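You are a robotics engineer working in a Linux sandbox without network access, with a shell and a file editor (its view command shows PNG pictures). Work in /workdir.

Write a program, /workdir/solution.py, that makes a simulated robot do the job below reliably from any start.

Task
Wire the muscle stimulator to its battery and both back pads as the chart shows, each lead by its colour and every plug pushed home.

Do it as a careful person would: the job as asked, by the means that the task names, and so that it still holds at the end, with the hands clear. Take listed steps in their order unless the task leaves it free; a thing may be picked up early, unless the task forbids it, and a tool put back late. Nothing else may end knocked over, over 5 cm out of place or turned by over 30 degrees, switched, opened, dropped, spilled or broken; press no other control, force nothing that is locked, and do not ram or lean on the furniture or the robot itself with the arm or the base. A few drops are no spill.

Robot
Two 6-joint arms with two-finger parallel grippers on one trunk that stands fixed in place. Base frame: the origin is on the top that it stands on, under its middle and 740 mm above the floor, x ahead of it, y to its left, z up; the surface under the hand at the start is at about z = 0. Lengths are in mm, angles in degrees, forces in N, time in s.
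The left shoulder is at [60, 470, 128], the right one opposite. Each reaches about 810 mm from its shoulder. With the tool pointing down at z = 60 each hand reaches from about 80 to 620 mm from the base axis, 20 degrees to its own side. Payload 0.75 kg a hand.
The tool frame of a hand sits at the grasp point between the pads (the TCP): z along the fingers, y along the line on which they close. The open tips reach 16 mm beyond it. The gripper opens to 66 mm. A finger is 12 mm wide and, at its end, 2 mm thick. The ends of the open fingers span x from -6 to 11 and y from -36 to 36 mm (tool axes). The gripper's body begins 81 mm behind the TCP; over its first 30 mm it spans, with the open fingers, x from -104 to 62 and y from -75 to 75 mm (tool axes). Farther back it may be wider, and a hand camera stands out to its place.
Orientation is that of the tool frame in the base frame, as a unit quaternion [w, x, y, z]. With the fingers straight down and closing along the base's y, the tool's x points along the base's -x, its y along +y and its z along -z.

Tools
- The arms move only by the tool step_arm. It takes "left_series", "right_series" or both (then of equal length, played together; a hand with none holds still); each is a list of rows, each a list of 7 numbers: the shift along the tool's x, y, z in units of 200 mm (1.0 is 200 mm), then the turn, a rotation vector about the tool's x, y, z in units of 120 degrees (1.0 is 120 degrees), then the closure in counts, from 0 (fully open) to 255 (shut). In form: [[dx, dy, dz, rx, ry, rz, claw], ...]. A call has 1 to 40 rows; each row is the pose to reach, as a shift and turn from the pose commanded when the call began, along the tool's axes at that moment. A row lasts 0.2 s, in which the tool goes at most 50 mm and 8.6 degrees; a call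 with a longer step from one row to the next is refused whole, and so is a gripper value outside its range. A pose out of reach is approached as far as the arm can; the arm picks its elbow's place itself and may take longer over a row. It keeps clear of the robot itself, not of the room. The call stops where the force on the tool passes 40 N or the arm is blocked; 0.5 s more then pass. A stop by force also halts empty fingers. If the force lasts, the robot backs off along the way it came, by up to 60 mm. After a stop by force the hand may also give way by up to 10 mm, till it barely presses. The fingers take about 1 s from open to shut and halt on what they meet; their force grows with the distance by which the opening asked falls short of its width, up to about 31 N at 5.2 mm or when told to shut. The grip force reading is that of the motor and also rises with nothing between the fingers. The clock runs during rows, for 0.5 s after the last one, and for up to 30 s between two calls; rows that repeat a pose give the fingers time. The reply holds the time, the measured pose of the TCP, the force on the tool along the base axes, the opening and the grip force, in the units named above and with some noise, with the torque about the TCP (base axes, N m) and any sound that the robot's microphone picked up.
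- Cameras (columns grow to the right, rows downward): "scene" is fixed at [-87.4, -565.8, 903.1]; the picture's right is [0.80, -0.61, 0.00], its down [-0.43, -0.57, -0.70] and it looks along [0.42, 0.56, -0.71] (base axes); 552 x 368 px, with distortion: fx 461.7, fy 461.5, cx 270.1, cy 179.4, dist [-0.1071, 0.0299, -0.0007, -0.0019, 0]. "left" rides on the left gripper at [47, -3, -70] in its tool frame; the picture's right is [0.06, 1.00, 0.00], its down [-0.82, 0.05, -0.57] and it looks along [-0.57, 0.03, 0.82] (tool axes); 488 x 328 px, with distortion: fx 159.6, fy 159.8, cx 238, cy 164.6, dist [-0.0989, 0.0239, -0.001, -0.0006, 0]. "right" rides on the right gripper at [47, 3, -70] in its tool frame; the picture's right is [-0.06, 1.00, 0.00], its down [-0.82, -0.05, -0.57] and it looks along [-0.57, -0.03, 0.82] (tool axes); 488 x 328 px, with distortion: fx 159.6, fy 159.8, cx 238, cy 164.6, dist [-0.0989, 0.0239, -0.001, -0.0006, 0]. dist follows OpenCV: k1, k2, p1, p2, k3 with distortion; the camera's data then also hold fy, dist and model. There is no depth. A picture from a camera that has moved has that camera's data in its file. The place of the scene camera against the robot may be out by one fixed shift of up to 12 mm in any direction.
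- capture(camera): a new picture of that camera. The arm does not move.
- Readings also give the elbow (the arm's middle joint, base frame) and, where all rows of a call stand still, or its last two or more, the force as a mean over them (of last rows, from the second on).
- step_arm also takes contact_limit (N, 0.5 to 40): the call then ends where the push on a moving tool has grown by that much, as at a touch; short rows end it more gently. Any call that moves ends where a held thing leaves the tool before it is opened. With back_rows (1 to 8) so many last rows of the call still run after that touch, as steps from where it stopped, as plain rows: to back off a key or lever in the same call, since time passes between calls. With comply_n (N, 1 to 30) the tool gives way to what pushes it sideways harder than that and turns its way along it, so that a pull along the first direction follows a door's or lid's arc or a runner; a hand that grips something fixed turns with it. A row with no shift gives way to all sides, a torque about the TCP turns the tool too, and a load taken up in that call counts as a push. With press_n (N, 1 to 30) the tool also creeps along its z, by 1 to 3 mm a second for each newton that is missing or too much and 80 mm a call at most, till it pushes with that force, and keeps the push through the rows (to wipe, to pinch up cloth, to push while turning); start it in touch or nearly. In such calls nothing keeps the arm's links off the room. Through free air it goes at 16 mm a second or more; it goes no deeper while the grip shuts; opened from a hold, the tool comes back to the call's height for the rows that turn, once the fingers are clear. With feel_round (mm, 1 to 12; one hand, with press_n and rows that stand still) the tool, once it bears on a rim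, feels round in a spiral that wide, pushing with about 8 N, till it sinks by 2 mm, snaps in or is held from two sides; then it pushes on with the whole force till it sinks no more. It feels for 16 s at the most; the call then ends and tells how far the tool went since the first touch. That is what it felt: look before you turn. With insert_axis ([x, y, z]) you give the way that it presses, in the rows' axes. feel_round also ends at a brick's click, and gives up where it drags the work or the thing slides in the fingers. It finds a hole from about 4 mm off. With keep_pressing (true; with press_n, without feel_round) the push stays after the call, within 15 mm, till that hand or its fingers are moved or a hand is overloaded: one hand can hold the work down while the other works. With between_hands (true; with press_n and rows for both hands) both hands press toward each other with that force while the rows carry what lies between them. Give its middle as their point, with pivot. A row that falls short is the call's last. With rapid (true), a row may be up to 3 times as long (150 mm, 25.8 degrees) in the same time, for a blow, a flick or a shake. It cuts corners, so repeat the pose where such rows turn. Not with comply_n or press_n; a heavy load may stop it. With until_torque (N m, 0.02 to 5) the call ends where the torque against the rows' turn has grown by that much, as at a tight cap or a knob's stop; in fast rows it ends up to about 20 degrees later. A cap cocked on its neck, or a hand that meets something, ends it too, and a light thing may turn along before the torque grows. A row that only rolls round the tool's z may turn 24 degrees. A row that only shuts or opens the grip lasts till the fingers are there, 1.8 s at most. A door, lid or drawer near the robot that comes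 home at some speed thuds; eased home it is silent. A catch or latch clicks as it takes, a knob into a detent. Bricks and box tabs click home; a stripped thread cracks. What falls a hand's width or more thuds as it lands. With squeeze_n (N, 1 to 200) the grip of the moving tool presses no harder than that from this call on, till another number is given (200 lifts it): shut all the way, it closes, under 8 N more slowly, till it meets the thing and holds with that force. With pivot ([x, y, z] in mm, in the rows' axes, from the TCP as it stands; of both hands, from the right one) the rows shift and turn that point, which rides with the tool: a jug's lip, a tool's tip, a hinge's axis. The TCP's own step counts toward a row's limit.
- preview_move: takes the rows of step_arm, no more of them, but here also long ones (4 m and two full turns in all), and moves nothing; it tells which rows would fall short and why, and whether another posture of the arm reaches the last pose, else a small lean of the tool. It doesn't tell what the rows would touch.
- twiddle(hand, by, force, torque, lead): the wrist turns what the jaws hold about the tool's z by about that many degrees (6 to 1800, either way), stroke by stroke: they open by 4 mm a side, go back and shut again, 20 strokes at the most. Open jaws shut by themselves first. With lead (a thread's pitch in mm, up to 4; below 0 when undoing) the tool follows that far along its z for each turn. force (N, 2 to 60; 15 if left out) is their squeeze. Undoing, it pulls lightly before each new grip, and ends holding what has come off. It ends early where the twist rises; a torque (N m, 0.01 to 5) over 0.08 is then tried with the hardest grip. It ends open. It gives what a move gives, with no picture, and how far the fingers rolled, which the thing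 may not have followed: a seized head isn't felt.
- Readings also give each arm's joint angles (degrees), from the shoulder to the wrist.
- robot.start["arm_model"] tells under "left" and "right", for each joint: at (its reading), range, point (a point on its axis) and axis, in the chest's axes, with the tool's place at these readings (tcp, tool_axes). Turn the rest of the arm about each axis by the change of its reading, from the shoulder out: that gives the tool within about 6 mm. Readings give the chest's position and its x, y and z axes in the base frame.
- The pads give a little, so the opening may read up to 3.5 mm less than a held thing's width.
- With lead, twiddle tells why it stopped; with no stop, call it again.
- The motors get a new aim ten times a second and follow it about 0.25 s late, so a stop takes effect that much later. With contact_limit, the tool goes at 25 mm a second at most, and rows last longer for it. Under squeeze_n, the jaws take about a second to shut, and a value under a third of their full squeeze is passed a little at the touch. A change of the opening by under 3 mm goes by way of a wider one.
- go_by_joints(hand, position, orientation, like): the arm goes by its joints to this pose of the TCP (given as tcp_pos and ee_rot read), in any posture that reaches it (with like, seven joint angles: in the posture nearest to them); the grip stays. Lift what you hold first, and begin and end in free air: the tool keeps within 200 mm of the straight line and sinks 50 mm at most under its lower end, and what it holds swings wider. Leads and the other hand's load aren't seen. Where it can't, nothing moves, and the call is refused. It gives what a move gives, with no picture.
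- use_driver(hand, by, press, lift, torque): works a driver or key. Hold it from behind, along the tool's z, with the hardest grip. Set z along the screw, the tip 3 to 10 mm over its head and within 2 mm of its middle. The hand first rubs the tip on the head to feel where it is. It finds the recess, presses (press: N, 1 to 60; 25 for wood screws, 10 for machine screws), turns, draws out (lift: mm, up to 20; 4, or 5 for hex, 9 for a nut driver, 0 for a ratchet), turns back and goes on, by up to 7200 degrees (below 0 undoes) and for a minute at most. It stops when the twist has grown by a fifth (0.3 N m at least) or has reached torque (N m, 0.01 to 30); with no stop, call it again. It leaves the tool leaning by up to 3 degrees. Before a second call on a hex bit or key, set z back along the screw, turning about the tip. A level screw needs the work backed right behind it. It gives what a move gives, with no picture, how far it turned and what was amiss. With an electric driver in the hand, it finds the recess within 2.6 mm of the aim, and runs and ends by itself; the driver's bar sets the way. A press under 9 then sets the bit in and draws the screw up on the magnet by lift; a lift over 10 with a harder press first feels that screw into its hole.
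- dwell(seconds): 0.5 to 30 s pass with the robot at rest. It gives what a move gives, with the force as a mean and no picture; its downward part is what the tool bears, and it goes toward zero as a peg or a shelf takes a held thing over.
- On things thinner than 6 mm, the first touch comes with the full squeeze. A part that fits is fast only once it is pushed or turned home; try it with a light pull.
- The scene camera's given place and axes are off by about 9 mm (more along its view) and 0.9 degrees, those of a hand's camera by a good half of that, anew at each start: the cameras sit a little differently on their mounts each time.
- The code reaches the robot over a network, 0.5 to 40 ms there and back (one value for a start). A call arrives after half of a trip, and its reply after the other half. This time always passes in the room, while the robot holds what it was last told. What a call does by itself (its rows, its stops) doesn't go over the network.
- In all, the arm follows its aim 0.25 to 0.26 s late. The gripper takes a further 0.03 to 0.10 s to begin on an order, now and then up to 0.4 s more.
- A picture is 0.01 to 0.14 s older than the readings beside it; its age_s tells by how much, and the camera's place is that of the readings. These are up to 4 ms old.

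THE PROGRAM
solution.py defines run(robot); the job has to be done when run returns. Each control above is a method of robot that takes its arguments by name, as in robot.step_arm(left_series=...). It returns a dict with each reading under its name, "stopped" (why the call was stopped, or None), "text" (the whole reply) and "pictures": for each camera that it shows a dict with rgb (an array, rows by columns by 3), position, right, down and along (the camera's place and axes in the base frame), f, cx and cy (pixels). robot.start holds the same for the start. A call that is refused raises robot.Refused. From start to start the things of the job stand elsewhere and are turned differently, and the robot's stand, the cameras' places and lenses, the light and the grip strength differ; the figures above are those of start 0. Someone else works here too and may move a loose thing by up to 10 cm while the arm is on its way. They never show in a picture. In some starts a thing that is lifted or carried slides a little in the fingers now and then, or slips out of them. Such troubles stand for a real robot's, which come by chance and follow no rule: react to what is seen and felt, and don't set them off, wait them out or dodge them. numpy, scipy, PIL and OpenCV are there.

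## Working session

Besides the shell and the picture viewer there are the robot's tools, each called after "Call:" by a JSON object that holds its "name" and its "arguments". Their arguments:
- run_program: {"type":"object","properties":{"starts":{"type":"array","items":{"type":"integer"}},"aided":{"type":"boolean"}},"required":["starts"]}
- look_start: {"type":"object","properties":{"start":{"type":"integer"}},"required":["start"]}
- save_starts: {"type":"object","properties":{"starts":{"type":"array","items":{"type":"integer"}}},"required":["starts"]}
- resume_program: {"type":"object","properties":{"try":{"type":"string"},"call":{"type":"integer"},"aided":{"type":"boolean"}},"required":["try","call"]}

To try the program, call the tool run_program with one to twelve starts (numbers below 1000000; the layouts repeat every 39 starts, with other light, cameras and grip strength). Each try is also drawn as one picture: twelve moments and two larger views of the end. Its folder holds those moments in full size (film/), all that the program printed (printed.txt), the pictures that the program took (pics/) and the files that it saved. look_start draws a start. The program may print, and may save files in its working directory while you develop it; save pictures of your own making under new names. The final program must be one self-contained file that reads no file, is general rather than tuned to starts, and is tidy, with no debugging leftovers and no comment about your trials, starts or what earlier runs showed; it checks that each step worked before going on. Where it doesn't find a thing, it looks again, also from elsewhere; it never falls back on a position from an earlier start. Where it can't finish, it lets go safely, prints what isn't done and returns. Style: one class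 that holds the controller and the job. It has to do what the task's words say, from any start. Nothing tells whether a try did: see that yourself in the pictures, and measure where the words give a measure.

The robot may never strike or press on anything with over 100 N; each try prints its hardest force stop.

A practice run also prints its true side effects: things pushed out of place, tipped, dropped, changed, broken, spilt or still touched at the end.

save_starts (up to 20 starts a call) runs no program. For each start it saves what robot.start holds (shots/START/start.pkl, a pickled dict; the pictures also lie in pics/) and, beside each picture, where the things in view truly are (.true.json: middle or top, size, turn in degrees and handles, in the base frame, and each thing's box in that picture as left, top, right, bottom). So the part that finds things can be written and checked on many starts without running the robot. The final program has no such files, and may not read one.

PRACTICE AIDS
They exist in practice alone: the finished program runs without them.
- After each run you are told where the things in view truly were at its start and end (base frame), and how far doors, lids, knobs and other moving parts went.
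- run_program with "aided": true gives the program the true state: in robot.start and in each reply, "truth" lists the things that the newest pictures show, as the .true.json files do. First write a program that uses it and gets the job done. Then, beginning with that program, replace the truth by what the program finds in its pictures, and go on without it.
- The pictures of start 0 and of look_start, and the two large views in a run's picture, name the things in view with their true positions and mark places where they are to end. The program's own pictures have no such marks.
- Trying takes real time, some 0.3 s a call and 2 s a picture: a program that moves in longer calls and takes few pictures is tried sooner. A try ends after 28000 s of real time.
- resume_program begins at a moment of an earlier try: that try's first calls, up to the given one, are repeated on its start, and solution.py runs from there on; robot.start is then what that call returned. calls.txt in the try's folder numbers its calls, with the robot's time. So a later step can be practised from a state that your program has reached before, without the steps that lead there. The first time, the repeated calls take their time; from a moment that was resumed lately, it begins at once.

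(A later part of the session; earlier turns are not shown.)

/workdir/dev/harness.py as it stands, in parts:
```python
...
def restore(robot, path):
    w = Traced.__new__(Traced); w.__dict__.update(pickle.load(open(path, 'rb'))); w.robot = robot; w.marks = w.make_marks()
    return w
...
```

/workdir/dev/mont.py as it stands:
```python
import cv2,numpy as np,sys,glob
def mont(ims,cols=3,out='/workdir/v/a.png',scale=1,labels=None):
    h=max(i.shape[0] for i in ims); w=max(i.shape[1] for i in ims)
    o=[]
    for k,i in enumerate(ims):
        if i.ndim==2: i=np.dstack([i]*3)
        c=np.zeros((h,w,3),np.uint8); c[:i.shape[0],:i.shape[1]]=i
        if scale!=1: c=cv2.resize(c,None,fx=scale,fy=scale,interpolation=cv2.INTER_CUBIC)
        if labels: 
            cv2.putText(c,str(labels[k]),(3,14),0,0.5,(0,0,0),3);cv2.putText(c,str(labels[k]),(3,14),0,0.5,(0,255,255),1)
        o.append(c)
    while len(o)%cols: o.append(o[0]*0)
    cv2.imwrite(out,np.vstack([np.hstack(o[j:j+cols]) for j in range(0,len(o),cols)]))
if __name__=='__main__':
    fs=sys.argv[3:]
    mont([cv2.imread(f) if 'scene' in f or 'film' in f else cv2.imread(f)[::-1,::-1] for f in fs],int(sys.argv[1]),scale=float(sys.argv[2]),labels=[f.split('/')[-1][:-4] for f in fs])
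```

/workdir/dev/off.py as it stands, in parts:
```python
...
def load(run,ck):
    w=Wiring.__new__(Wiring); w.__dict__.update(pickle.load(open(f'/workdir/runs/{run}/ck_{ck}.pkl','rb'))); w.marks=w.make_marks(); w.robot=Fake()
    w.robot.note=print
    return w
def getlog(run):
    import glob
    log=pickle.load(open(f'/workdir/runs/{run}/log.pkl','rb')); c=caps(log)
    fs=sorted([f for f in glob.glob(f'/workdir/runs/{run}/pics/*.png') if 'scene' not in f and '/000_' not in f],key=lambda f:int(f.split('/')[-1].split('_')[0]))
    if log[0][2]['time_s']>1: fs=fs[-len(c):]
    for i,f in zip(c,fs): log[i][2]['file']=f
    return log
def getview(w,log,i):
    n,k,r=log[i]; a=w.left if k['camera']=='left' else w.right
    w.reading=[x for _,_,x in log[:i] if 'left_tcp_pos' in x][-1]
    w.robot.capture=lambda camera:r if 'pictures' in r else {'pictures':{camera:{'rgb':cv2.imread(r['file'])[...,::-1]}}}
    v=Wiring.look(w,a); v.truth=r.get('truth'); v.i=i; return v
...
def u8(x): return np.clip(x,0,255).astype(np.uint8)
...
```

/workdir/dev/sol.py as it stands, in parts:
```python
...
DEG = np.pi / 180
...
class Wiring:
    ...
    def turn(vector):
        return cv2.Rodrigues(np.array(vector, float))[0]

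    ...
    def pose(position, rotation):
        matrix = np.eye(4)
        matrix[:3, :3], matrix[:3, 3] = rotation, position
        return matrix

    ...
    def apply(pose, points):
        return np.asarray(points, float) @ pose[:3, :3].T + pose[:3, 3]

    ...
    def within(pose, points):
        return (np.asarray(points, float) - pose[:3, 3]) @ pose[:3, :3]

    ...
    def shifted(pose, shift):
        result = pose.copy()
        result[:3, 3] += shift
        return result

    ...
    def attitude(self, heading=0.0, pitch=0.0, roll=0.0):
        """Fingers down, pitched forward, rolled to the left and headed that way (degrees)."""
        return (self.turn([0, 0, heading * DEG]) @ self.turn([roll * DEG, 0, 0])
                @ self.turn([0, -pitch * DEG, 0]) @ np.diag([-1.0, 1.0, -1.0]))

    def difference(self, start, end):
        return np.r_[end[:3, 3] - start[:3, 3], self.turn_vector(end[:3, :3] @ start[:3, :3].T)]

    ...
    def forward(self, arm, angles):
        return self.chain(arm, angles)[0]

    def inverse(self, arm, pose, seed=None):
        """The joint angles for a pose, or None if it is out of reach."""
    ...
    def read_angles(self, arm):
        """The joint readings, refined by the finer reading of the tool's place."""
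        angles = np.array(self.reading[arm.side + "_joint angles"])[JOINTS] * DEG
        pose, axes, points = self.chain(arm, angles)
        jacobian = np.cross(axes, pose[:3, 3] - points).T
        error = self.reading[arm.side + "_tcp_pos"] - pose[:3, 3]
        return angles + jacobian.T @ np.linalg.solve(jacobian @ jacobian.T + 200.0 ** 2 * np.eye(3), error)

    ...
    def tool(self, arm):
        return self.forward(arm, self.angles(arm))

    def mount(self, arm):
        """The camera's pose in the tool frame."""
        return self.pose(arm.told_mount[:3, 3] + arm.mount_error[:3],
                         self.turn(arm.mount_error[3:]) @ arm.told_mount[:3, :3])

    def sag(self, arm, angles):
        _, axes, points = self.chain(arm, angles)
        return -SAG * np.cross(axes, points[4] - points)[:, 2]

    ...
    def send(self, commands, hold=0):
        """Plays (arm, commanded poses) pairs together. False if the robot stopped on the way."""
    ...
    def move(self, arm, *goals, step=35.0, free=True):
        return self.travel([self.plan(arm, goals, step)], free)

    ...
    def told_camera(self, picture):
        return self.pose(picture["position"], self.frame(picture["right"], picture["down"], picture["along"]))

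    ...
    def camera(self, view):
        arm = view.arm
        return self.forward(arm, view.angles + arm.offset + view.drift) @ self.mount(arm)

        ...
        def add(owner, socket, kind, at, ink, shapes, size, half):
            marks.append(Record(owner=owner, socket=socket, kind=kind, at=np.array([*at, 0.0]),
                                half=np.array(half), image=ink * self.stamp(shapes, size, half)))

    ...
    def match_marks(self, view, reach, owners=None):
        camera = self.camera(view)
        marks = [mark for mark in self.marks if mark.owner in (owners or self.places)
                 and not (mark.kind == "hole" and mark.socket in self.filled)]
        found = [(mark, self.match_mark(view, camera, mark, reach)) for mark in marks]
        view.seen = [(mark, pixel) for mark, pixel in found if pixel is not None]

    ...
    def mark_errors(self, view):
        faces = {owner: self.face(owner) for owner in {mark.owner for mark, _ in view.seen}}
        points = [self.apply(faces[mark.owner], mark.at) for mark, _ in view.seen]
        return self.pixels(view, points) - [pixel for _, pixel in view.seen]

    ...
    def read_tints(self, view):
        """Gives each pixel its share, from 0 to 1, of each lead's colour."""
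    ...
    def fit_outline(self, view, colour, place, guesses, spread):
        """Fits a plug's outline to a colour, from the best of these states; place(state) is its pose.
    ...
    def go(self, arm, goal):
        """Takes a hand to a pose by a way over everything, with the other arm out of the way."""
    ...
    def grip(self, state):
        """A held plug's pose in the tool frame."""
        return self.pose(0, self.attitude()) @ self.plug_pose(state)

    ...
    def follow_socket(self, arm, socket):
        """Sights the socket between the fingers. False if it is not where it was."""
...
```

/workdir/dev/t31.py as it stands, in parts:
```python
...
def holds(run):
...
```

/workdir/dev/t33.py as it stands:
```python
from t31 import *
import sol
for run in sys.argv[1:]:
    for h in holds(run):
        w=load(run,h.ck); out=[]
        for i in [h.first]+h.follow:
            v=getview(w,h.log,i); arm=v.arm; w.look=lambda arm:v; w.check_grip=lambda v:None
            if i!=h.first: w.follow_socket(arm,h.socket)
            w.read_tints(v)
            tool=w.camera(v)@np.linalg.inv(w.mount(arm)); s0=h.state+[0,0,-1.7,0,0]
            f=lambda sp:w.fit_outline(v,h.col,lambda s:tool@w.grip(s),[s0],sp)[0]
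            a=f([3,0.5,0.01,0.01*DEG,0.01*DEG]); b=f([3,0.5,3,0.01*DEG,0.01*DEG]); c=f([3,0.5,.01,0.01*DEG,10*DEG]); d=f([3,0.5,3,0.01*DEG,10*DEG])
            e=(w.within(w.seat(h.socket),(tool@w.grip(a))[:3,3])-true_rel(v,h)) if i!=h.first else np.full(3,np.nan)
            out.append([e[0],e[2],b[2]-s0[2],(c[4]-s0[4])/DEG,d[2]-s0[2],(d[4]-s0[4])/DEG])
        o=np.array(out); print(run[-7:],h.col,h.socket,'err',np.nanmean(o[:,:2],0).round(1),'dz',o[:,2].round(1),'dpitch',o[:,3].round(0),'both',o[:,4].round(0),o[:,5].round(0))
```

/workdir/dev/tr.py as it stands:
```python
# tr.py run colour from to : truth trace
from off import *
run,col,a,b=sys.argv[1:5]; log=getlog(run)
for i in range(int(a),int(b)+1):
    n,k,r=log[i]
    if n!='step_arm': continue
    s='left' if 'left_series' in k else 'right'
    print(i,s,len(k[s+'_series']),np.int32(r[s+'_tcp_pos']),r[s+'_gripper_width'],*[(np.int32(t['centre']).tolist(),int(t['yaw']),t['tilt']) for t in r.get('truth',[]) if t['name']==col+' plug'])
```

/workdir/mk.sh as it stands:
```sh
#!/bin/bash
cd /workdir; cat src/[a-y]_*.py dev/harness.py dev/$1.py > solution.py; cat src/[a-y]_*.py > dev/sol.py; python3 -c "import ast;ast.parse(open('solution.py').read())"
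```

View /workdir/v/a.png

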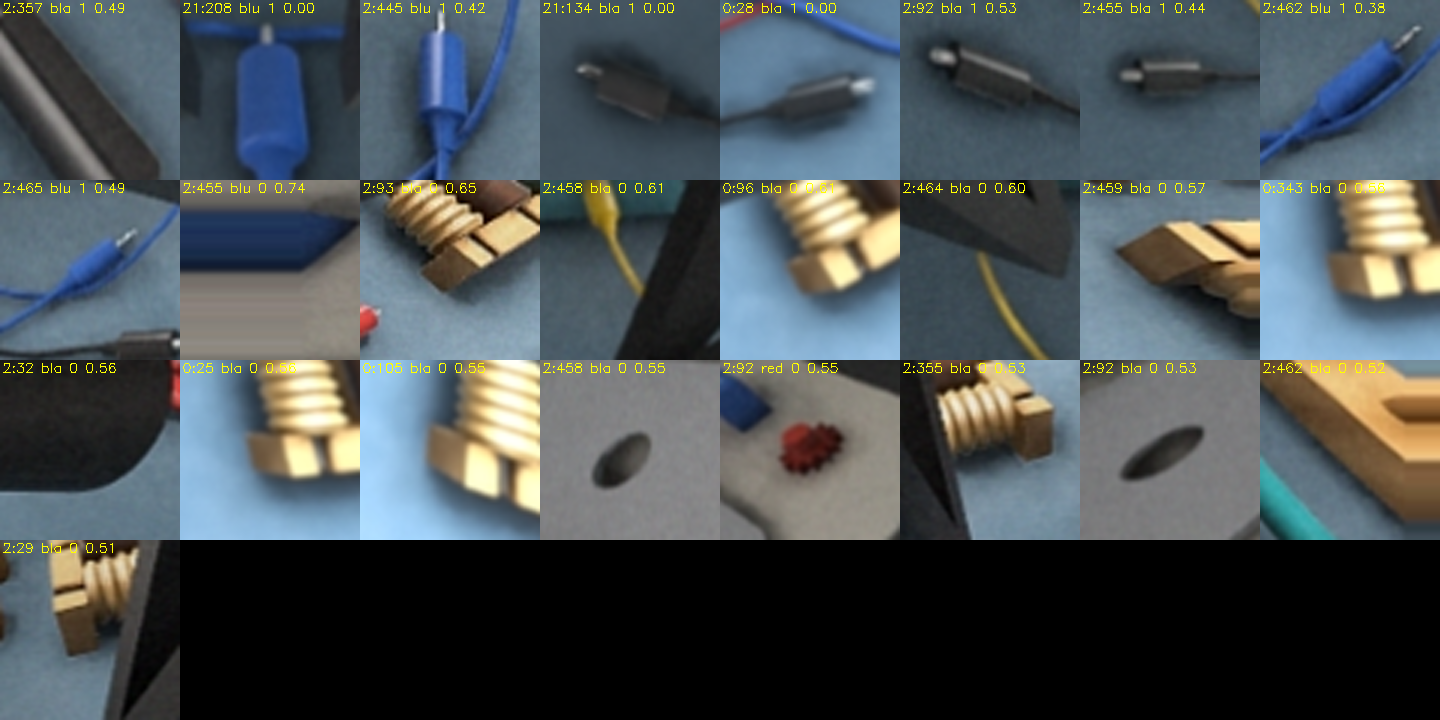

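```bash
cd /workdir/dev; cat > t36.py <<'E'
# joint-space trace: commanded vs read
from off import *
import glob
run,a,b=sys.argv[1],int(sys.argv[2]),int(sys.argv[3])
log=getlog(run); ck=max(c for c in (int(f.split('_')[-1][:-4]) for f in glob.glob(f'/workdir/runs/{run}/ck_*.pkl')) if c<=a); w=load(run,ck); last={}
for i in range(ck+1,b+1):
    n,k,r=log[i]
    if n!='step_arm': continue
    w.reading=r
    for arm in w.arms:
        if arm.side+'_series' not in k: continue
        row=np.array(k[arm.side+'_series'][-1]); arm.command=arm.command@w.pose(row[:3]*200,w.turn(row[3:6]*120*DEG))
        q=w.read_angles(arm); c=w.inverse(arm,arm.command,q)
        if i>=a and arm.side in last: print(i,'dcmd',((c-last[arm.side][1])/DEG).round(1),'dq',((q-last[arm.side][0])/DEG).round(1),'lead',((c-q+w.sag(arm,q))/DEG).round(1))
        last[arm.side]=q,c
print(q/DEG)
E
python3 t36.py 011_start21 207 213 | sed 's/  */ /g'; python3 t36.py 011_start21 217 234| sed 's/  */ /g';  python3 t36.py 011_start2 149 160| sed 's/  */ /g'
python3 - <<'E'
import json,glob,numpy as np
o=[]
for s in range(39):
    T={}
    for f in glob.glob(f'/workdir/shots/{s}/pics/*.true.json'):
        d=json.load(open(f)); d=d if isinstance(d,list) else d.get('things',d)
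        for t in d: T.setdefault(t['name'],set()).add(tuple(t['centre']))
    sy=[list(T[n])[0][1]-dy for n,dy in (('muscle stimulator',0),('battery box',180),('left back pad',320),('right back pad',-230)) if n in T]
    ys=[c[1] for n in T if n.endswith('plug') for c in T[n]]
    if sy: o.append((min(ys)-sy[0],max(ys)-sy[0]))
print(len(o),np.min(o,0),np.max(o,0))
E
```

```text
207 dcmd [ 0.6 2.9 5. -0.9 -7.7 2.3] dq [ 0.6 2.6 5.6 -0.9 -8.3 2.5] lead [ 0.3 0.5 0.5 -0.2 -0.1 0.2]
209 dcmd [-1.1 1.6 0.3 -0.3 -1.8 0.6] dq [-0.3 1.7 0.5 -0.3 -2. 0.7] lead [-0.4 0.4 0.2 -0.2 0.1 0.1]
210 dcmd [ 0.4 -1.1 -1.7 -0. 0.5 -0.6] dq [-0. 0.1 -0.9 -0.1 0.6 -0.1] lead [-0. -0.8 -0.5 -0.1 0. -0.5]
211 dcmd [ 0.4 -0.3 1.5 0.3 -0.3 -0. ] dq [ 0.2 -0.1 0.9 0.2 -0.6 -0.1] lead [ 0.2 -1. 0.1 -0. 0.3 -0.4]
212 dcmd [-1. 2.1 -1.3 -0.4 -0.8 0.7] dq [-0.3 0.6 -0.2 -0.5 -0.6 0.5] lead [-0.6 0.5 -0.9 0.1 0.1 -0.2]
213 dcmd [ 0. 0. -0. -0. 0. 0.] dq [-0.1 0.1 -0.2 0.2 -0.2 -0.1] lead [-0.5 0.4 -0.7 -0.1 0.3 -0.1]
[ 64.99 32.08 84.2 -12. 56.31 69.8 ]
217 dcmd [ 0.1 0.1 -1.3 0.1 0.1 0.1] dq [ 0. 0.3 -0.3 -0.1 -0.2 0.1] lead [-0.4 0.3 -0.9 0. 0.4 0.2]
219 dcmd [-2.6 2.9 -5.1 2.3 2.3 -5.7] dq [-2.9 2.6 -4.6 2.4 1.9 -5.4] lead [-0.1 0.6 -1.4 -0.1 0.8 -0.1]
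220 dcmd [ 0.8 0.1 -0.2 -0.3 0.2 0.7] dq [ 0.3 0.3 -0.8 -0. 0.6 0.3] lead [ 0.4 0.4 -0.7 -0.4 0.4 0.3]
222 dcmd [-1.8 1.2 -2.3 1.5 1.9 -2.8] dq [-0.9 1.1 -2.3 0.9 1.9 -2.2] lead [-0.5 0.6 -0.8 0.2 0.4 -0.3]
223 dcmd [-0.1 0.1 1.2 0.1 -0.2 -0. ] dq [-0.2 0.2 0.1 0.5 0.1 -0.1] lead [-0.4 0.4 0.3 -0.2 0.1 -0.3]
225 dcmd [-1.2 1.2 -3.6 2. 2.6 -1.1] dq [-1.3 1. -2.1 1.6 2.2 -1.1] lead [-0.3 0.7 -1.2 0.2 0.4 -0.3]
226 dcmd [ 0.8 0.1 -0.2 0.1 0. 0.1] dq [ 0. 0.3 -0.6 0.4 0.4 -0. ] lead [ 0.5 0.5 -0.8 -0.1 0.1 -0.2]
227 dcmd [ 0.1 -1.5 1.3 -0.4 -0.3 0.1] dq [ 0.1 -0.1 0.6 -0.2 -0.5 -0. ] lead [ 0.4 -0.9 -0.1 -0.2 0.3 -0.2]
228 dcmd [-0.1 -0. -1.2 0.1 0.2 0.1] dq [ 0. -0.1 -0.5 -0.1 0.5 -0.1] lead [ 0.3 -0.8 -0.9 0. -0.1 0. ]
229 dcmd [-0.1 1.4 1.1 0.2 -0.2 0.4] dq [ 0. 0.1 0.3 0.3 -0.7 0.2] lead [ 0.2 0.6 -0.1 -0.1 0.4 0.2]
230 dcmd [-0.1 0. -1. -0.3 0.2 -0.5] dq [ 0. 0.1 -0.1 0. 0.4 -0.2] lead [ 0.1 0.5 -1. -0.4 0.2 -0.1]
231 dcmd [-0.6 0.3 -0.4 -0.1 -0. -0.2] dq [-0.3 0.2 -0.3 -0.2 0. -0.4] lead [-0.2 0.7 -1.2 -0.2 0.2 0.1]
232 dcmd [-0.3 0.4 -0.7 0.3 0.3 -0.2] dq [-0. 0.5 -0.7 0.3 0.3 -0.1] lead [-0.5 0.6 -1.2 -0.2 0.2 -0. ]
233 dcmd [-0.2 -0.2 -0.1 -0.6 -0.1 0.1] dq [ 0. 0.2 -0.4 0. 0.5 0.1] lead [-0.8 0.1 -0.9 -0.8 -0.4 -0.1]
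234 dcmd [-0.2 -1.1 0.9 -0.4 -0.1 -0.2] dq [ 0. 0. 0. -0.1 0. -0. ] lead [-1. -1. -0.1 -1.1 -0.5 -0.3]
[48.63 30.21 79.91 -3.19 64.5 49.5 ]
149 dcmd [ 0.1 -0.9 -0.8 0.6 0.2 -0.2] dq [-0. 0. 0.1 0.5 0.1 0.1] lead [ 0.4 -0.3 -0.8 -0.1 0.1 0.1]
151 dcmd [-3.9 4.7 -7.3 3.4 4.4 -5.7] dq [-3.1 3.6 -7.1 3.2 4.3 -5. ] lead [-0.4 0.8 -1. 0.1 0.2 -0.6]
153 dcmd [-1.3 1.8 -3.5 1.7 2.4 -2.4] dq [-1.5 1.7 -3.3 1.8 2.2 -2.6] lead [-0.2 0.8 -1.1 0.1 0.5 -0.3]
155 dcmd [-0.8 1.3 -2.5 1.3 2. -1.3] dq [-0.7 1.5 -2.8 1.2 2.4 -1.3] lead [-0.3 0.6 -0.8 0.2 0.1 -0.3]
156 dcmd [-0.2 0.3 -0.5 0. -0. -0.2] dq [-0.3 0.5 -1. 0.5 0.3 -0.5] lead [-0.3 0.4 -0.4 -0.3 -0.3 -0. ]
157 dcmd [-0.3 0.2 -0.5 -0.5 0.2 0.4] dq [ 0.1 0.3 -0.5 -0.1 0.4 0.2] lead [-0.6 0.4 -0.4 -0.7 -0.5 0.2]
158 dcmd [-0.2 -1. 0.7 -0.4 -0.1 -0.7] dq [ 0. 0. -0. 0. -0. -0.4] lead [-0.9 -0.7 0.4 -1. -0.6 -0.1]
159 dcmd [-0.2 -0. -0. -0.4 -0.1 0.7] dq [ 0.2 -0. 0. -0.4 0. 0.3] lead [-1.3 -0.7 0.3 -1. -0.7 0.3]
160 dcmd [-0.2 -0. -0. 0. -0.1 -0.4] dq [-0. 0. -0. -0. 0.1 -0. ] lead [-1.5 -0.7 0.4 -0.9 -0.8 -0.1]
[51.56 39.94 64.01 -4.11 73.99 47.6 ]
33 [-355.  325.] [-232.  463.]
```

```bash
cd /workdir/dev; python3 t36.py 011_start21 200 202 | sed 's/  */ /g'; python3 t36.py 011_start0 279 280| sed 's/  */ /g'; cat > t37.py <<'E'
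from off import *
import json
run='011_start21'; log=getlog(run); w=load(run,25)
for i in (38,41,43,104,106,108,149,152,154,218,221,224):
    v=getview(w,log,i); p=json.load(open(log[i][2]['file'][:-4]+'.json')); a=v.arm
    d=w.difference(w.forward(a,v.angles)@a.told_mount,w.told_camera(p)); print(i,d[:3],d[3:]/DEG,p.get('age_s'),log[i][2].get('time_s'),w.reading['time_s'])
print(log[i][2].keys())
E
python3 t37.py
```

```text
200 dcmd [ 0.1 -1.3 -14.8 -0.1 16.2 -3.6] dq [ 0.1 -1.3 -12.5 -0. 14.7 -3.1] lead [-0.3 -0.1 -1.9 -0.4 1. -0.5]
201 dcmd [ 0.1 1. -1.8 -0.2 1.9 -0.4] dq [-0. 0.5 -3.3 -0. 3. -0.7] lead [-0.2 0.4 -0.4 -0.6 0. -0.1]
202 dcmd [ 0. -0. 0. 0. -0. 0.] dq [-0. 0. 0.1 -0.1 -0.3 0. ] lead [-0.2 0.4 -0.5 -0.5 0.4 -0.1]
[ 67.8 49.52 35.85 -13.2 98.35 101.6 ]
279 dcmd [ -0.1 -1.6 -15.2 0.3 15.7 -3.1] dq [ -0. -1.3 -13.6 0.4 15. -2.5] lead [-0.2 0.4 -1.7 -0.2 0.9 -0.3]
280 dcmd [-0. 0. -0. -0. 0. -0.] dq [ 0. 0. -0.5 -0.2 0.3 -0. ] lead [-0.2 0.4 -1.2 -0. 0.6 -0.3]
[66.08 48.83 36.81 -5.7 91.99 92.5 ]
38 [-0.03  0.25 -0.02] [-0.    0.02  0.02] 0.115 None 50.5
41 [-0.01 -0.08  0.17] [ 0.01  0.03 -0.02] 0.117 None 52.3
43 [ 0.03 -0.14  0.31] [-0.01  0.03  0.01] 0.103 None 53.1
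104 [0.23 0.33 0.22] [-0.05  0.    0.07] 0.11 None 107.2
106 [0.11 0.27 0.53] [-0.03  0.    0.04] 0.105 None 108.4
108 [0.14 0.09 0.63] [-0.05  0.01  0.08] 0.101 None 109.2
149 [ 0.27 -0.19 -0.14] [ 0.01  0.03 -0.01] 0.111 None 152.0
152 [-0.28 -0.01  0.24] [-0.03  0.03 -0.04] 0.122 None 154.0
154 [ 0.09 -0.22  0.03] [-0.03 -0.03  0.01] 0.129 None 154.8
218 [0.11 0.05 0.42] [-0.02 -0.02 -0.02] 0.132 None 224.4
221 [ 0.01  0.09 -0.04] [-0.03 -0.04  0.05] 0.131 None 226.2
224 [-0.05  0.03 -0.11] [-0.06 -0.02  0.02] 0.129 None 228.0
dict_keys(['stopped', 'taken', 'truth', 'file'])
```

```bash
cd /workdir; cat > dev/x4.py <<'E'
def experiment(L):
    w = restore(L, '/workdir/runs/011_start21/ck_203.pkl'); a = w.right
    g = w.pose([380, -40, 60], w.attitude(0, 15)); w.go(a, g)
    for d in ([8, 0, 0], [3, 0, 0], [0, -2, 0], [0, 0, 2], [2, 0, 0]):
        g = w.shifted(g, d); w.move(a, g, step=12); out = [w.within(g, w.apply(w.tool(a), [-27, 0, 19])) - [-27, 0, 19]]
        for k in range(11):
            time.sleep(0.05)
            T = w.told_camera(L.capture(camera='right')['pictures']['right']) @ np.linalg.inv(a.told_mount)
            T = w.forward(a, w.inverse(a, T, w.read_angles(a)) + a.offset + a.drift)
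            out.append(w.within(g, w.apply(T, [-27, 0, 19])) - [-27, 0, 19])
        t = w.reading['time_s']; w.send([(a, [a.command])]); out.append(w.within(g, w.apply(w.tool(a), [-27, 0, 19])) - [-27, 0, 19])
        with np.printoptions(linewidth=200, suppress=True): print(d, w.reading['time_s'] - t - 0.7); print(np.array(out).T.round(1))
E
./mk.sh x4
```

```text
(no output)
```

Call:
{"name": "resume_program", "arguments": {"try": "011_start21", "call": 203}}

```text
start 21: the program ran to its end; ended at 224 s after 67 calls; force stops 0; side effects: none; picture: runs/012_start21/film.png
truly, at the start (base frame, mm): green lead middle [185.0, -39.0, 3.0]; green plug middle [202.0, 225.0, 8.0], turned -3.0 degrees; green plug middle [166.0, -302.0, 8.0], turned 175.0 degrees; red lead middle [273.0, -36.0, 3.0]; red plug middle [253.0, 227.0, 8.0], turned 4.0 degrees; red plug middle [292.0, -297.0, 8.0], turned -177.0 degrees; black lead middle [269.0, 96.0, 3.0]; black plug middle [264.0, 357.0, 8.0], turned 2.0 degrees; black plug middle [262.0, -165.0, 8.0], turned 179.0 degrees; blue lead middle [325.0, -2.0, 3.0]; blue plug middle [310.0, 262.0, 8.0], turned -177.0 degrees; blue plug middle [343.0, -265.0, 8.0], turned 4.0 degrees; yellow lead middle [348.0, 96.0, 3.0]; yellow plug middle [337.0, 360.0, 8.0], turned -178.0 degrees; yellow plug middle [361.0, -168.0, 8.0], turned 4.0 degrees; muscle stimulator middle [485.0, -6.0, 43.0], turned -90.0 degrees
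truly, at the end (base frame, mm): green lead middle [185.0, -39.0, 3.0]; green plug middle [202.0, 225.0, 8.0], turned -3.0 degrees; green plug middle [166.0, -302.0, 8.0], turned 175.0 degrees; red lead middle [274.0, -34.0, 3.0]; red plug middle [266.0, 230.0, 9.0], turned -3.0 degrees; red plug middle [290.0, -297.0, 8.0], turned -177.0 degrees; black lead middle [272.0, 95.0, 3.0]; black plug middle [266.0, 357.0, 8.0], turned -178.0 degrees; black plug middle [264.0, -167.0, 8.0], turned 1.0 degrees; blue lead middle [308.0, -51.0, 7.0]; blue plug middle [318.0, -28.0, 8.0], turned 94.0 degrees; blue plug middle [303.0, -265.0, 8.0], turned -8.0 degrees; yellow lead middle [307.0, 168.0, 15.0]; yellow plug middle [402.0, 348.0, 40.0], turned -80.0 degrees; yellow plug middle [423.0, -6.0, 40.0], turned -93.0 degrees; muscle stimulator middle [486.0, -6.0, 43.0], turned -90.0 degrees
[8, 0, 0] 0.8
[[-3.5 -3.9 -3.9 -3.9 -4.  -4.  -4.  -4.  -4.  -4.  -4.  -4.  -3.9]
 [ 0.8  1.   1.1  1.1  1.2  1.2  1.2  1.2  1.2  1.2  1.2  1.2  1.2]
 [-0.9 -1.1 -1.1 -1.2 -1.2 -1.2 -1.2 -1.2 -1.2 -1.2 -1.2 -1.2 -1. ]]
[3, 0, 0] 0.8
[[0.5 0.5 0.5 0.5 0.5 0.6 0.6 0.6 0.6 0.6 0.6 0.6 0.7]
 [0.7 0.8 0.8 0.7 0.7 0.7 0.7 0.7 0.7 0.7 0.7 0.7 0.4]
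 [1.7 1.6 1.6 1.6 1.6 1.7 1.7 1.7 1.7 1.7 1.8 1.8 2. ]]
[0, -2, 0] 0.8
[[ 1.3  1.6  1.6  1.7  1.7  1.7  1.8  1.8  1.8  1.8  1.8  1.8  1.7]
 [-0.4 -0.5 -0.6 -0.7 -0.7 -0.7 -0.7 -0.7 -0.7 -0.8 -0.8 -0.8 -0.8]
 [ 2.1  2.   2.   2.1  2.1  2.1  2.1  2.2  2.2  2.2  2.2  2.2  2.2]]
[0, 0, 2] 0.8
[[-0.1 -0.2 -0.3 -0.3 -0.4 -0.4 -0.4 -0.4 -0.4 -0.4 -0.4 -0.5 -0.9]
 [-0.8 -0.6 -0.5 -0.5 -0.5 -0.5 -0.5 -0.5 -0.5 -0.5 -0.5 -0.5 -0.5]
 [-0.6 -1.1 -1.2 -1.3 -1.3 -1.3 -1.3 -1.4 -1.4 -1.4 -1.4 -1.5 -1.5]]
[2, 0, 0] 0.8
[[-0.8 -0.8 -0.7 -0.7 -0.8 -0.8 -0.8 -0.8 -0.8 -0.8 -0.8 -0.8 -0.9]
 [ 3.   3.1  2.9  2.8  2.8  2.7  2.7  2.7  2.7  2.7  2.7  2.7  2.6]
 [-2.2 -1.9 -1.7 -1.7 -1.7 -1.7 -1.7 -1.7 -1.7 -1.7 -1.7 -1.7 -1.6]]
```

```bash
cd /workdir/dev; cat > t38.py <<'E'
from off import *
ims=[]
for run,pairs in (('011_start21',[(41,43),(152,154)]),('011_start0',[(45,47),(42,45)])):
    log=getlog(run)
    for a,b in pairs:
        A,B=[cv2.imread(log[i][2]['file'],0).astype(float) for i in (a,b)]
        im=u8(255*(np.dstack([A,B,A])/255)**0.6)[::-1,::-1][:250]; ims.append(cv2.resize(im,None,fx=1.5,fy=1.5,interpolation=cv2.INTER_CUBIC))
cv2.imwrite('/workdir/v/a.png',np.vstack([np.hstack(ims[:2]),np.hstack(ims[2:])]))
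E
python3 t38.py; python3 t36.py 011_start21 39 50 | sed 's/  */ /g'; python3 tr.py 011_start21 yellow 37 50 | cut -c1-110
```

```text
39 dcmd [-3.1 4.3 -7.8 3.4 4.2 -4.9] dq [-3.4 3.2 -6.1 3.5 3.7 -4.7] lead [-0.1 0.4 -0.4 -0.1 -0.1 -0.2]
40 dcmd [ 0.7 0.1 -0.2 -0.5 -0.5 0.7] dq [ 0.3 0.3 -0.7 -0.5 -0.1 0.4] lead [ 0.3 0.2 0.1 -0. -0.6 0.1]
42 dcmd [-1.5 1.4 -2.8 1.4 2.3 -3.5] dq [-0.8 1.1 -2.1 1.1 1.7 -2.7] lead [-0.4 0.5 -0.7 0.3 0.1 -0.7]
44 dcmd [-1.1 1.3 -2.7 1.1 1.9 1.6] dq [-1.3 1.2 -2.4 1.5 1.6 0.4] lead [-0.2 0.6 -1. -0. 0.4 0.4]
45 dcmd [ 0.7 0.1 -0.2 -0.4 0.2 0.2] dq [ 0.1 0.2 -0.1 -0.4 0.2 0.4] lead [ 0.4 0.6 -1.1 0. 0.4 0.2]
46 dcmd [ 0. 0. -0.2 0.2 0.1 -0.6] dq [ 0.1 0.3 -0.6 0. 0.5 0. ] lead [ 0.3 0.3 -0.6 0.2 -0. -0.4]
47 dcmd [-0.4 -1.1 1.2 0. -0.8 -0.2] dq [-0. 0.1 0.8 0.3 -1. -0.3] lead [-0.1 -0.9 -0.3 -0. 0.2 -0.3]
48 dcmd [-0.3 -0.2 -1.3 -0.2 0.7 0.8] dq [-0.1 -0.1 -0.7 -0.1 0.6 0.1] lead [-0.2 -0.9 -0.8 -0.2 0.3 0.4]
49 dcmd [ 0.5 -0.1 -0. -0. 0.1 0.1] dq [ 0. -0. -1. -0. 0.5 0.1] lead [ 0.3 -1. 0.1 -0.2 -0.1 0.3]
50 dcmd [-0.8 2.1 -2.2 0.1 1.2 -1.2] dq [-0. 0.1 -0.6 -0. 0.3 -0.8] lead [-0.5 0.9 -1.5 -0.1 0.8 -0.1]
[55.58 45.69 50.98 -4.61 76.89 58. ]
37 right 1 [359  -3  55] 14.1 ([332, 381, 8], -9, 90) ([371, -4, 41], 86, 89)
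39 right 2 [382  -7  55] 14.1 ([333, 385, 8], -5, 90) ([393, -8, 40], 65, 86)
40 right 1 [383  -3  56] 14.1 ([333, 387, 8], -4, 90) ([394, -5, 41], 67, 87)
42 right 1 [388  -4  55] 14.1 ([333, 388, 8], -3, 90) ([398, -6, 41], 63, 86)
44 right 1 [395  -7  56] 14.1 ([333, 390, 8], 0, 90) ([406, -8, 41], 52, 84)
45 right 1 [396  -7  55] 14.1 ([333, 390, 8], 0, 90) ([406, -8, 40], 54, 85)
46 right 1 [395  -6  55] 14.1 ([333, 390, 8], 0, 90) ([406, -7, 40], 54, 84)
47 right 1 [394  -5  50] 14.1 ([333, 390, 8], 0, 90) ([405, -7, 34], 53, 84)
48 right 1 [396  -6  54] 14.1 ([333, 390, 8], 0, 90) ([407, -7, 39], 53, 84)
49 right 1 [398  -4  60] 14.1 ([332, 390, 8], 0, 90) ([408, -5, 44], 53, 85)
50 right 1 [399  -3  62] 14.1 ([332, 391, 8], 1, 90) ([409, -4, 47], 54, 85)
```

View /workdir/v/a.png

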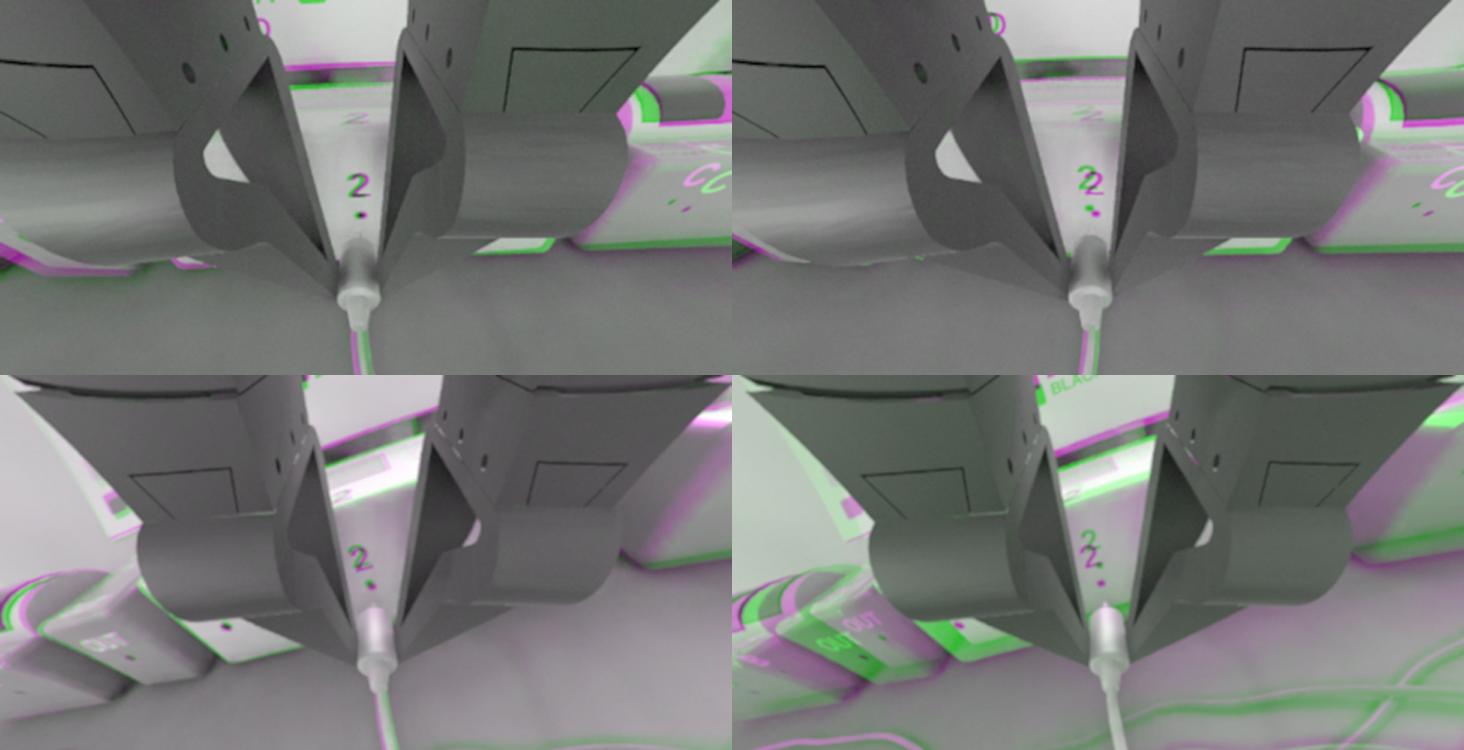

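```bash
cd /workdir/dev; cat > t39.py <<'E'
from t31 import *
for h in list(holds('011_start21'))[:3:2]:
    w=load(h.run,h.ck)
    for i in h.follow:
        v=getview(w,h.log,i); arm=v.arm; w.look=lambda arm:v; w.check_grip=lambda v:None
        w.match_marks(v,6,['stimulator']); e0=w.mark_errors(v).ravel(); p0=w.places['stimulator'].copy()
        w.follow_socket(arm,h.socket); print(i,[p for _,p in v.seen],e0,w.mark_errors(v).ravel(),v.drift/DEG,w.places['stimulator']-p0)
        R=w.camera(v)[:3,:3]; print(np.abs(R@R.T-np.eye(3)).max())
        w.read_tints(v); tool=w.camera(v)@np.linalg.inv(w.mount(arm))
        for k in range(3):
            st,sc=w.fit_outline(v,h.col,lambda s:tool@w.grip(s),[h.state+[0,0,-k,0,0]],[3,0.5,0.01,0.01*DEG,0.01*DEG]); print('   ',st,sc)
E
python3 t39.py
```

```text
38 [array([246.01, 197.02]), array([247.  , 215.45])] [1.47 1.53 1.6  1.55] [-0.03  0.08  0.05 -0.06] [ 0.04 -0.07 -0.1  -0.02 -0.06 -0.02] [-0.16 -0.32  0.  ]
6.661338147750939e-16
    [ -0.81   0.02 -10.06  -0.    -0.26] 0.7960703
    [ -0.2    0.09 -11.06  -0.    -0.26] 0.8215852
    [  0.36   0.16 -12.06  -0.    -0.26] 0.83802766
41 [array([248.24, 183.85]), array([249.8 , 203.64])] [-0.76  1.31 -0.82  1.38] [-0.01  0.01  0.01  0.01] [-0.05 -0.13 -0.09 -0.04 -0.02 -0.  ] [-0.16 -0.03  0.  ]
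8.143465888511641e-16
    [ -1.09   0.63 -10.06  -0.    -0.26] 0.75391346
    [ -0.5    0.66 -11.06  -0.    -0.26] 0.77652544
    [  0.08   0.69 -12.06  -0.    -0.26] 0.78851545
43 [array([245.79, 183.99])] [ 2.92 -1.82] [0.04 0.  ] [ 0.15 -0.07 -0.12  0.03 -0.09 -0.02] [-0.04 -0.55  0.  ]
1.1102230246251565e-15
    [ -1.1   -0.82 -10.06   0.    -0.26] 0.788512
    [ -0.55  -0.73 -11.06   0.    -0.26] 0.8005261
    [  0.03  -0.63 -12.06   0.    -0.26] 0.81317675
149 [array([248.9 , 201.06]), array([250.  , 219.87])] [-1.67  0.5  -1.72  0.35] [-0.02  0.02  0.02 -0.01] [-0.01 -0.08 -0.07 -0.02 -0.02 -0.01] [-0.09 -0.09  0.  ]
7.561876374682698e-16
    [  0.41   0.59 -10.45  -0.    -0.26] 0.79936755
    [  0.9    0.61 -11.45  -0.    -0.26] 0.8000661
    [  1.37   0.64 -12.45  -0.    -0.26] 0.8073416
152 [array([249.1 , 188.67]), array([250.47, 209.05])] [-0.01  0.72  0.01  0.71] [-0.01  0.03  0.02 -0.01] [-0.03 -0.1  -0.08 -0.03 -0.03 -0.  ] [-0.17 -0.09  0.  ]
7.601683844951586e-16
    [ -0.02   0.83 -10.45  -0.    -0.26] 0.77247757
    [  0.54   0.8  -11.45  -0.    -0.26] 0.78501445
    [  1.1    0.79 -12.45  -0.    -0.26] 0.79329216
154 [array([245.01, 185.01])] [ 2.94 -2.11] [ 0.04 -0.  ] [ 0.17 -0.04 -0.1   0.05 -0.08 -0.02] [ 0.01 -0.56  0.  ]
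8.881784197001252e-16
    [ -0.14  -0.13 -10.45  -0.    -0.26] 0.8039087
    [  0.41  -0.09 -11.45   0.    -0.26] 0.8261185
    [  0.94  -0.05 -12.45   0.    -0.26] 0.84007126
```

```bash
cd /workdir/dev; cat > t40.py <<'E'
from t31 import *
log=getlog('011_start21'); w=load('011_start21',25); a=[];b=[]
for i in (38,41,43,152,154):
    v=getview(w,log,i); w.read_tints(v); print(log[i][2]['file'])
    z=lambda im:cv2.resize(u8(im)[110:225,215:280][::-1,::-1],None,fx=4,fy=4,interpolation=cv2.INTER_NEAREST)
    a.append(z(v.rgb[...,::-1])); b.append(z(np.dstack([v.shares['yellow']*180+70*v.open]*3)))
cv2.imwrite('/workdir/v/a.png',np.vstack([np.hstack(a),np.hstack(b)]))
E
python3 t40.py
```

```text
/workdir/runs/011_start21/pics/044_right.png
/workdir/runs/011_start21/pics/048_right.png
/workdir/runs/011_start21/pics/050_right.png
/workdir/runs/011_start21/pics/174_right.png
/workdir/runs/011_start21/pics/176_right.png
```

View /workdir/v/a.png

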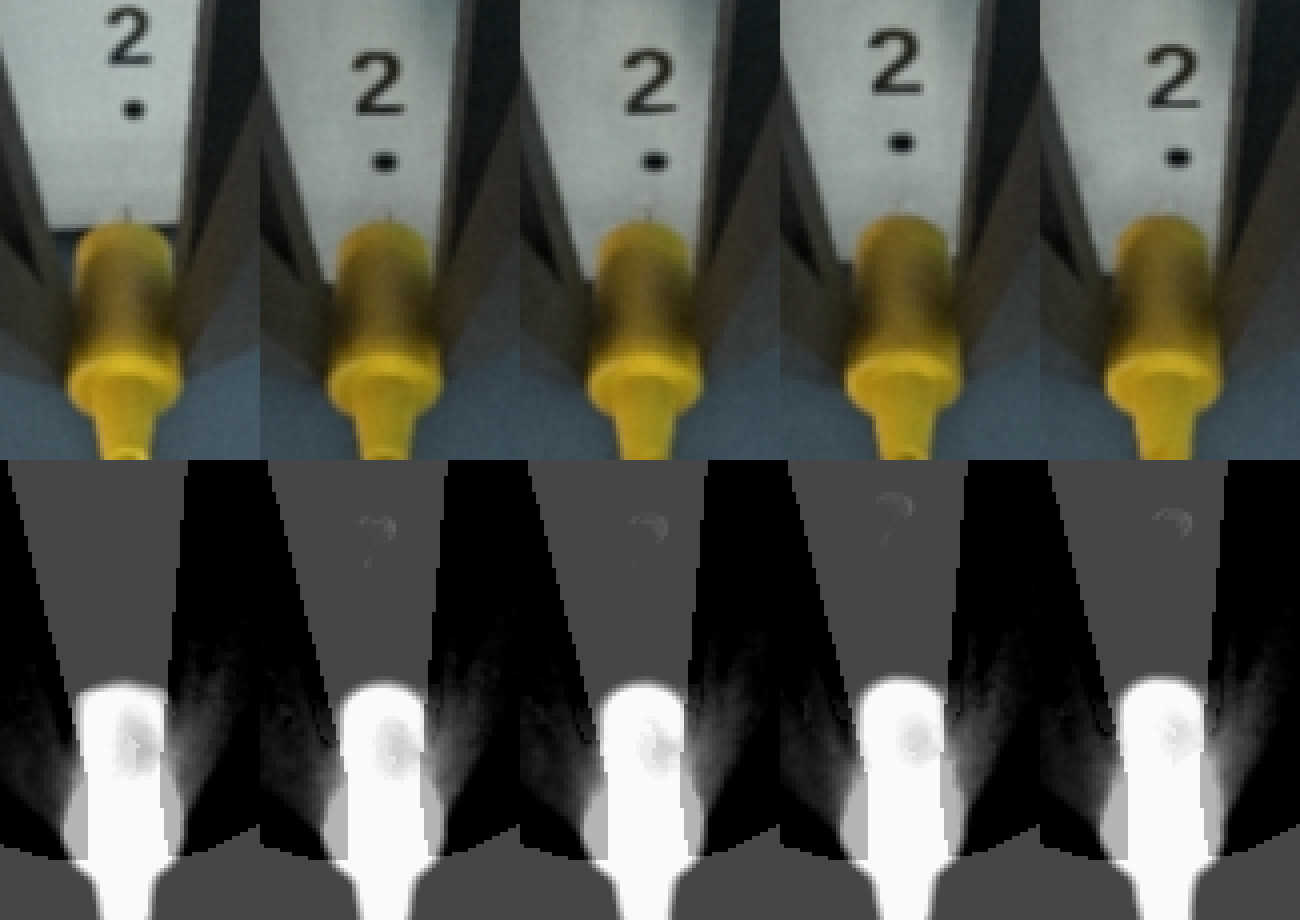

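```bash
cd /workdir/dev; sed -i 's/w.read_tints(v)$/w.read_tints(v); v.open[:]=1/; s/^import sol/import sol; sol.PLUG_PARTS.pop()/' t33.py; sed -i 's/(d\[4\]-s0\[4\])\/DEG\])/(d[4]-s0[4])\/DEG,a[1]])/; s/o\[:,5\].round(0))/o[:,5].round(0),o[:,6].round(1))/' t33.py; python3 t33.py 011_start21 011_start0 011_start2 | sed 's/  */ /g'
```

```text
start21 yellow 2 err [-2.8 1.5] dz [-2.6 -0.9 -1.6 -1.6] dpitch [-6. -2. -4. -4.] both [-0. 0. 1. 0.] [-5. -2. -5. -4.] [-0.7 0. 0.1 -0. ]
start21 yellow A err [-1.1 -0.4] dz [-1.5 1.9 0.8 0.8] dpitch [-3. 2. -0. 0.] both [-1. 4. 3. 3.] [-2. -4. -5. -4.] [ 0.4 -0. 0. 0. ]
start21 yellow 2 err [-1.1 -0.9] dz [-0.4 1.8 0.4 0.7] dpitch [-3. 3. -1. 0.] both [2. 2. 2. 2.] [-6. -2. -5. -4.] [0.1 0.2 0.2 0.1]
start21 blue 4 err [-1.5 0.2] dz [ 0.2 -0.7 -2.4 -2.3] dpitch [ 6. 6. -1. 1.] both [-2. -3. -4. -5.] [ 9. 10. 6. 8.] [0.1 0.1 0.2 0.2]
start21 blue C err [-1.9 -0. ] dz [-2.2 -0.5 -0.9 -0.8] dpitch [-0. 1. -1. -0.] both [-4. -1. -1. -1.] [9. 3. 1. 2.] [-0.3 0.1 0.1 0.2]
_start0 yellow 2 err [-3.7 1.2] dz [-1.1 2.4 1.2 1.3] dpitch [-3. -1. -2. -2.] both [1. 7. 5. 4.] [ -5. -10. -8. -8.] [0.4 0.4 0.3 0.2]
_start0 yellow A err [-1.1 -1.1] dz [-2.7 -0.6 -0.8 -0.6] dpitch [-3. -4. -4. -4.] both [-3. 1. 1. 2.] [ 2. -5. -5. -6.] [ 0.3 0. -0.1 -0. ]
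_start0 red 1 err [ 0.8 -4.6] dz [4.5 5.2 5.4 4.9] dpitch [11. 17. 16. 13.] both [5. 5. 6. 5.] [-0. 3. -0. -1.] [-0.1 -0. 0. 0. ]
_start0 red 1 err [-2.1 0.3] dz [1.5 2. 2.4 2. ] dpitch [1. 2. 3. 4.] both [3. 3. 3. 2.] [-4. -4. -2. -0.] [-0.3 -0.2 -0.2 -0.1]
_start2 yellow 2 err [-1.7 -0.4] dz [-1.3 6.6 3.7 3. ] dpitch [-2. 14. 19. 5.] both [-0. 6. 2. 3.] [-2. 3. 10. -1.] [ 0.1 -0.7 -0.3 -0.3]
_start2 yellow A err [-1.1 0.1] dz [-2. 0.6 -0.3 -0.5] dpitch [-4. 1. -1. -1.] both [-1. 1. 1. -0.] [-2. -1. -3. -1.] [-0. -0.2 -0.2 -0.2]
_start2 yellow 2 err [-0.9 -0.8] dz [2. 4. 3.1 2.9] dpitch [3. 5. 3. 3.] both [2. 5. 7. 5.] [ 0. -3. -7. -5.] [-0.4 -0.4 -0.4 -0.3]
_start2 blue 4 err [-6.9 -0.1] dz [-10.1 -16.8 -14.6 -9.3] dpitch [ -5. -20. -17. 0.] both [-14. -10. -14. -14.] [ 5. -21. -2. 9.] [-0.2 -0.3 -0.4 -0.5]
_start2 blue C err [-0.4 -0.9] dz [-0.6 3.2 3.2 4.2] dpitch [0. 7. 5. 8.] both [-2. 2. 4. 4.] [ 4. 3. -1. -0.] [-0.3 -0.7 -0.5 -0.4]
```

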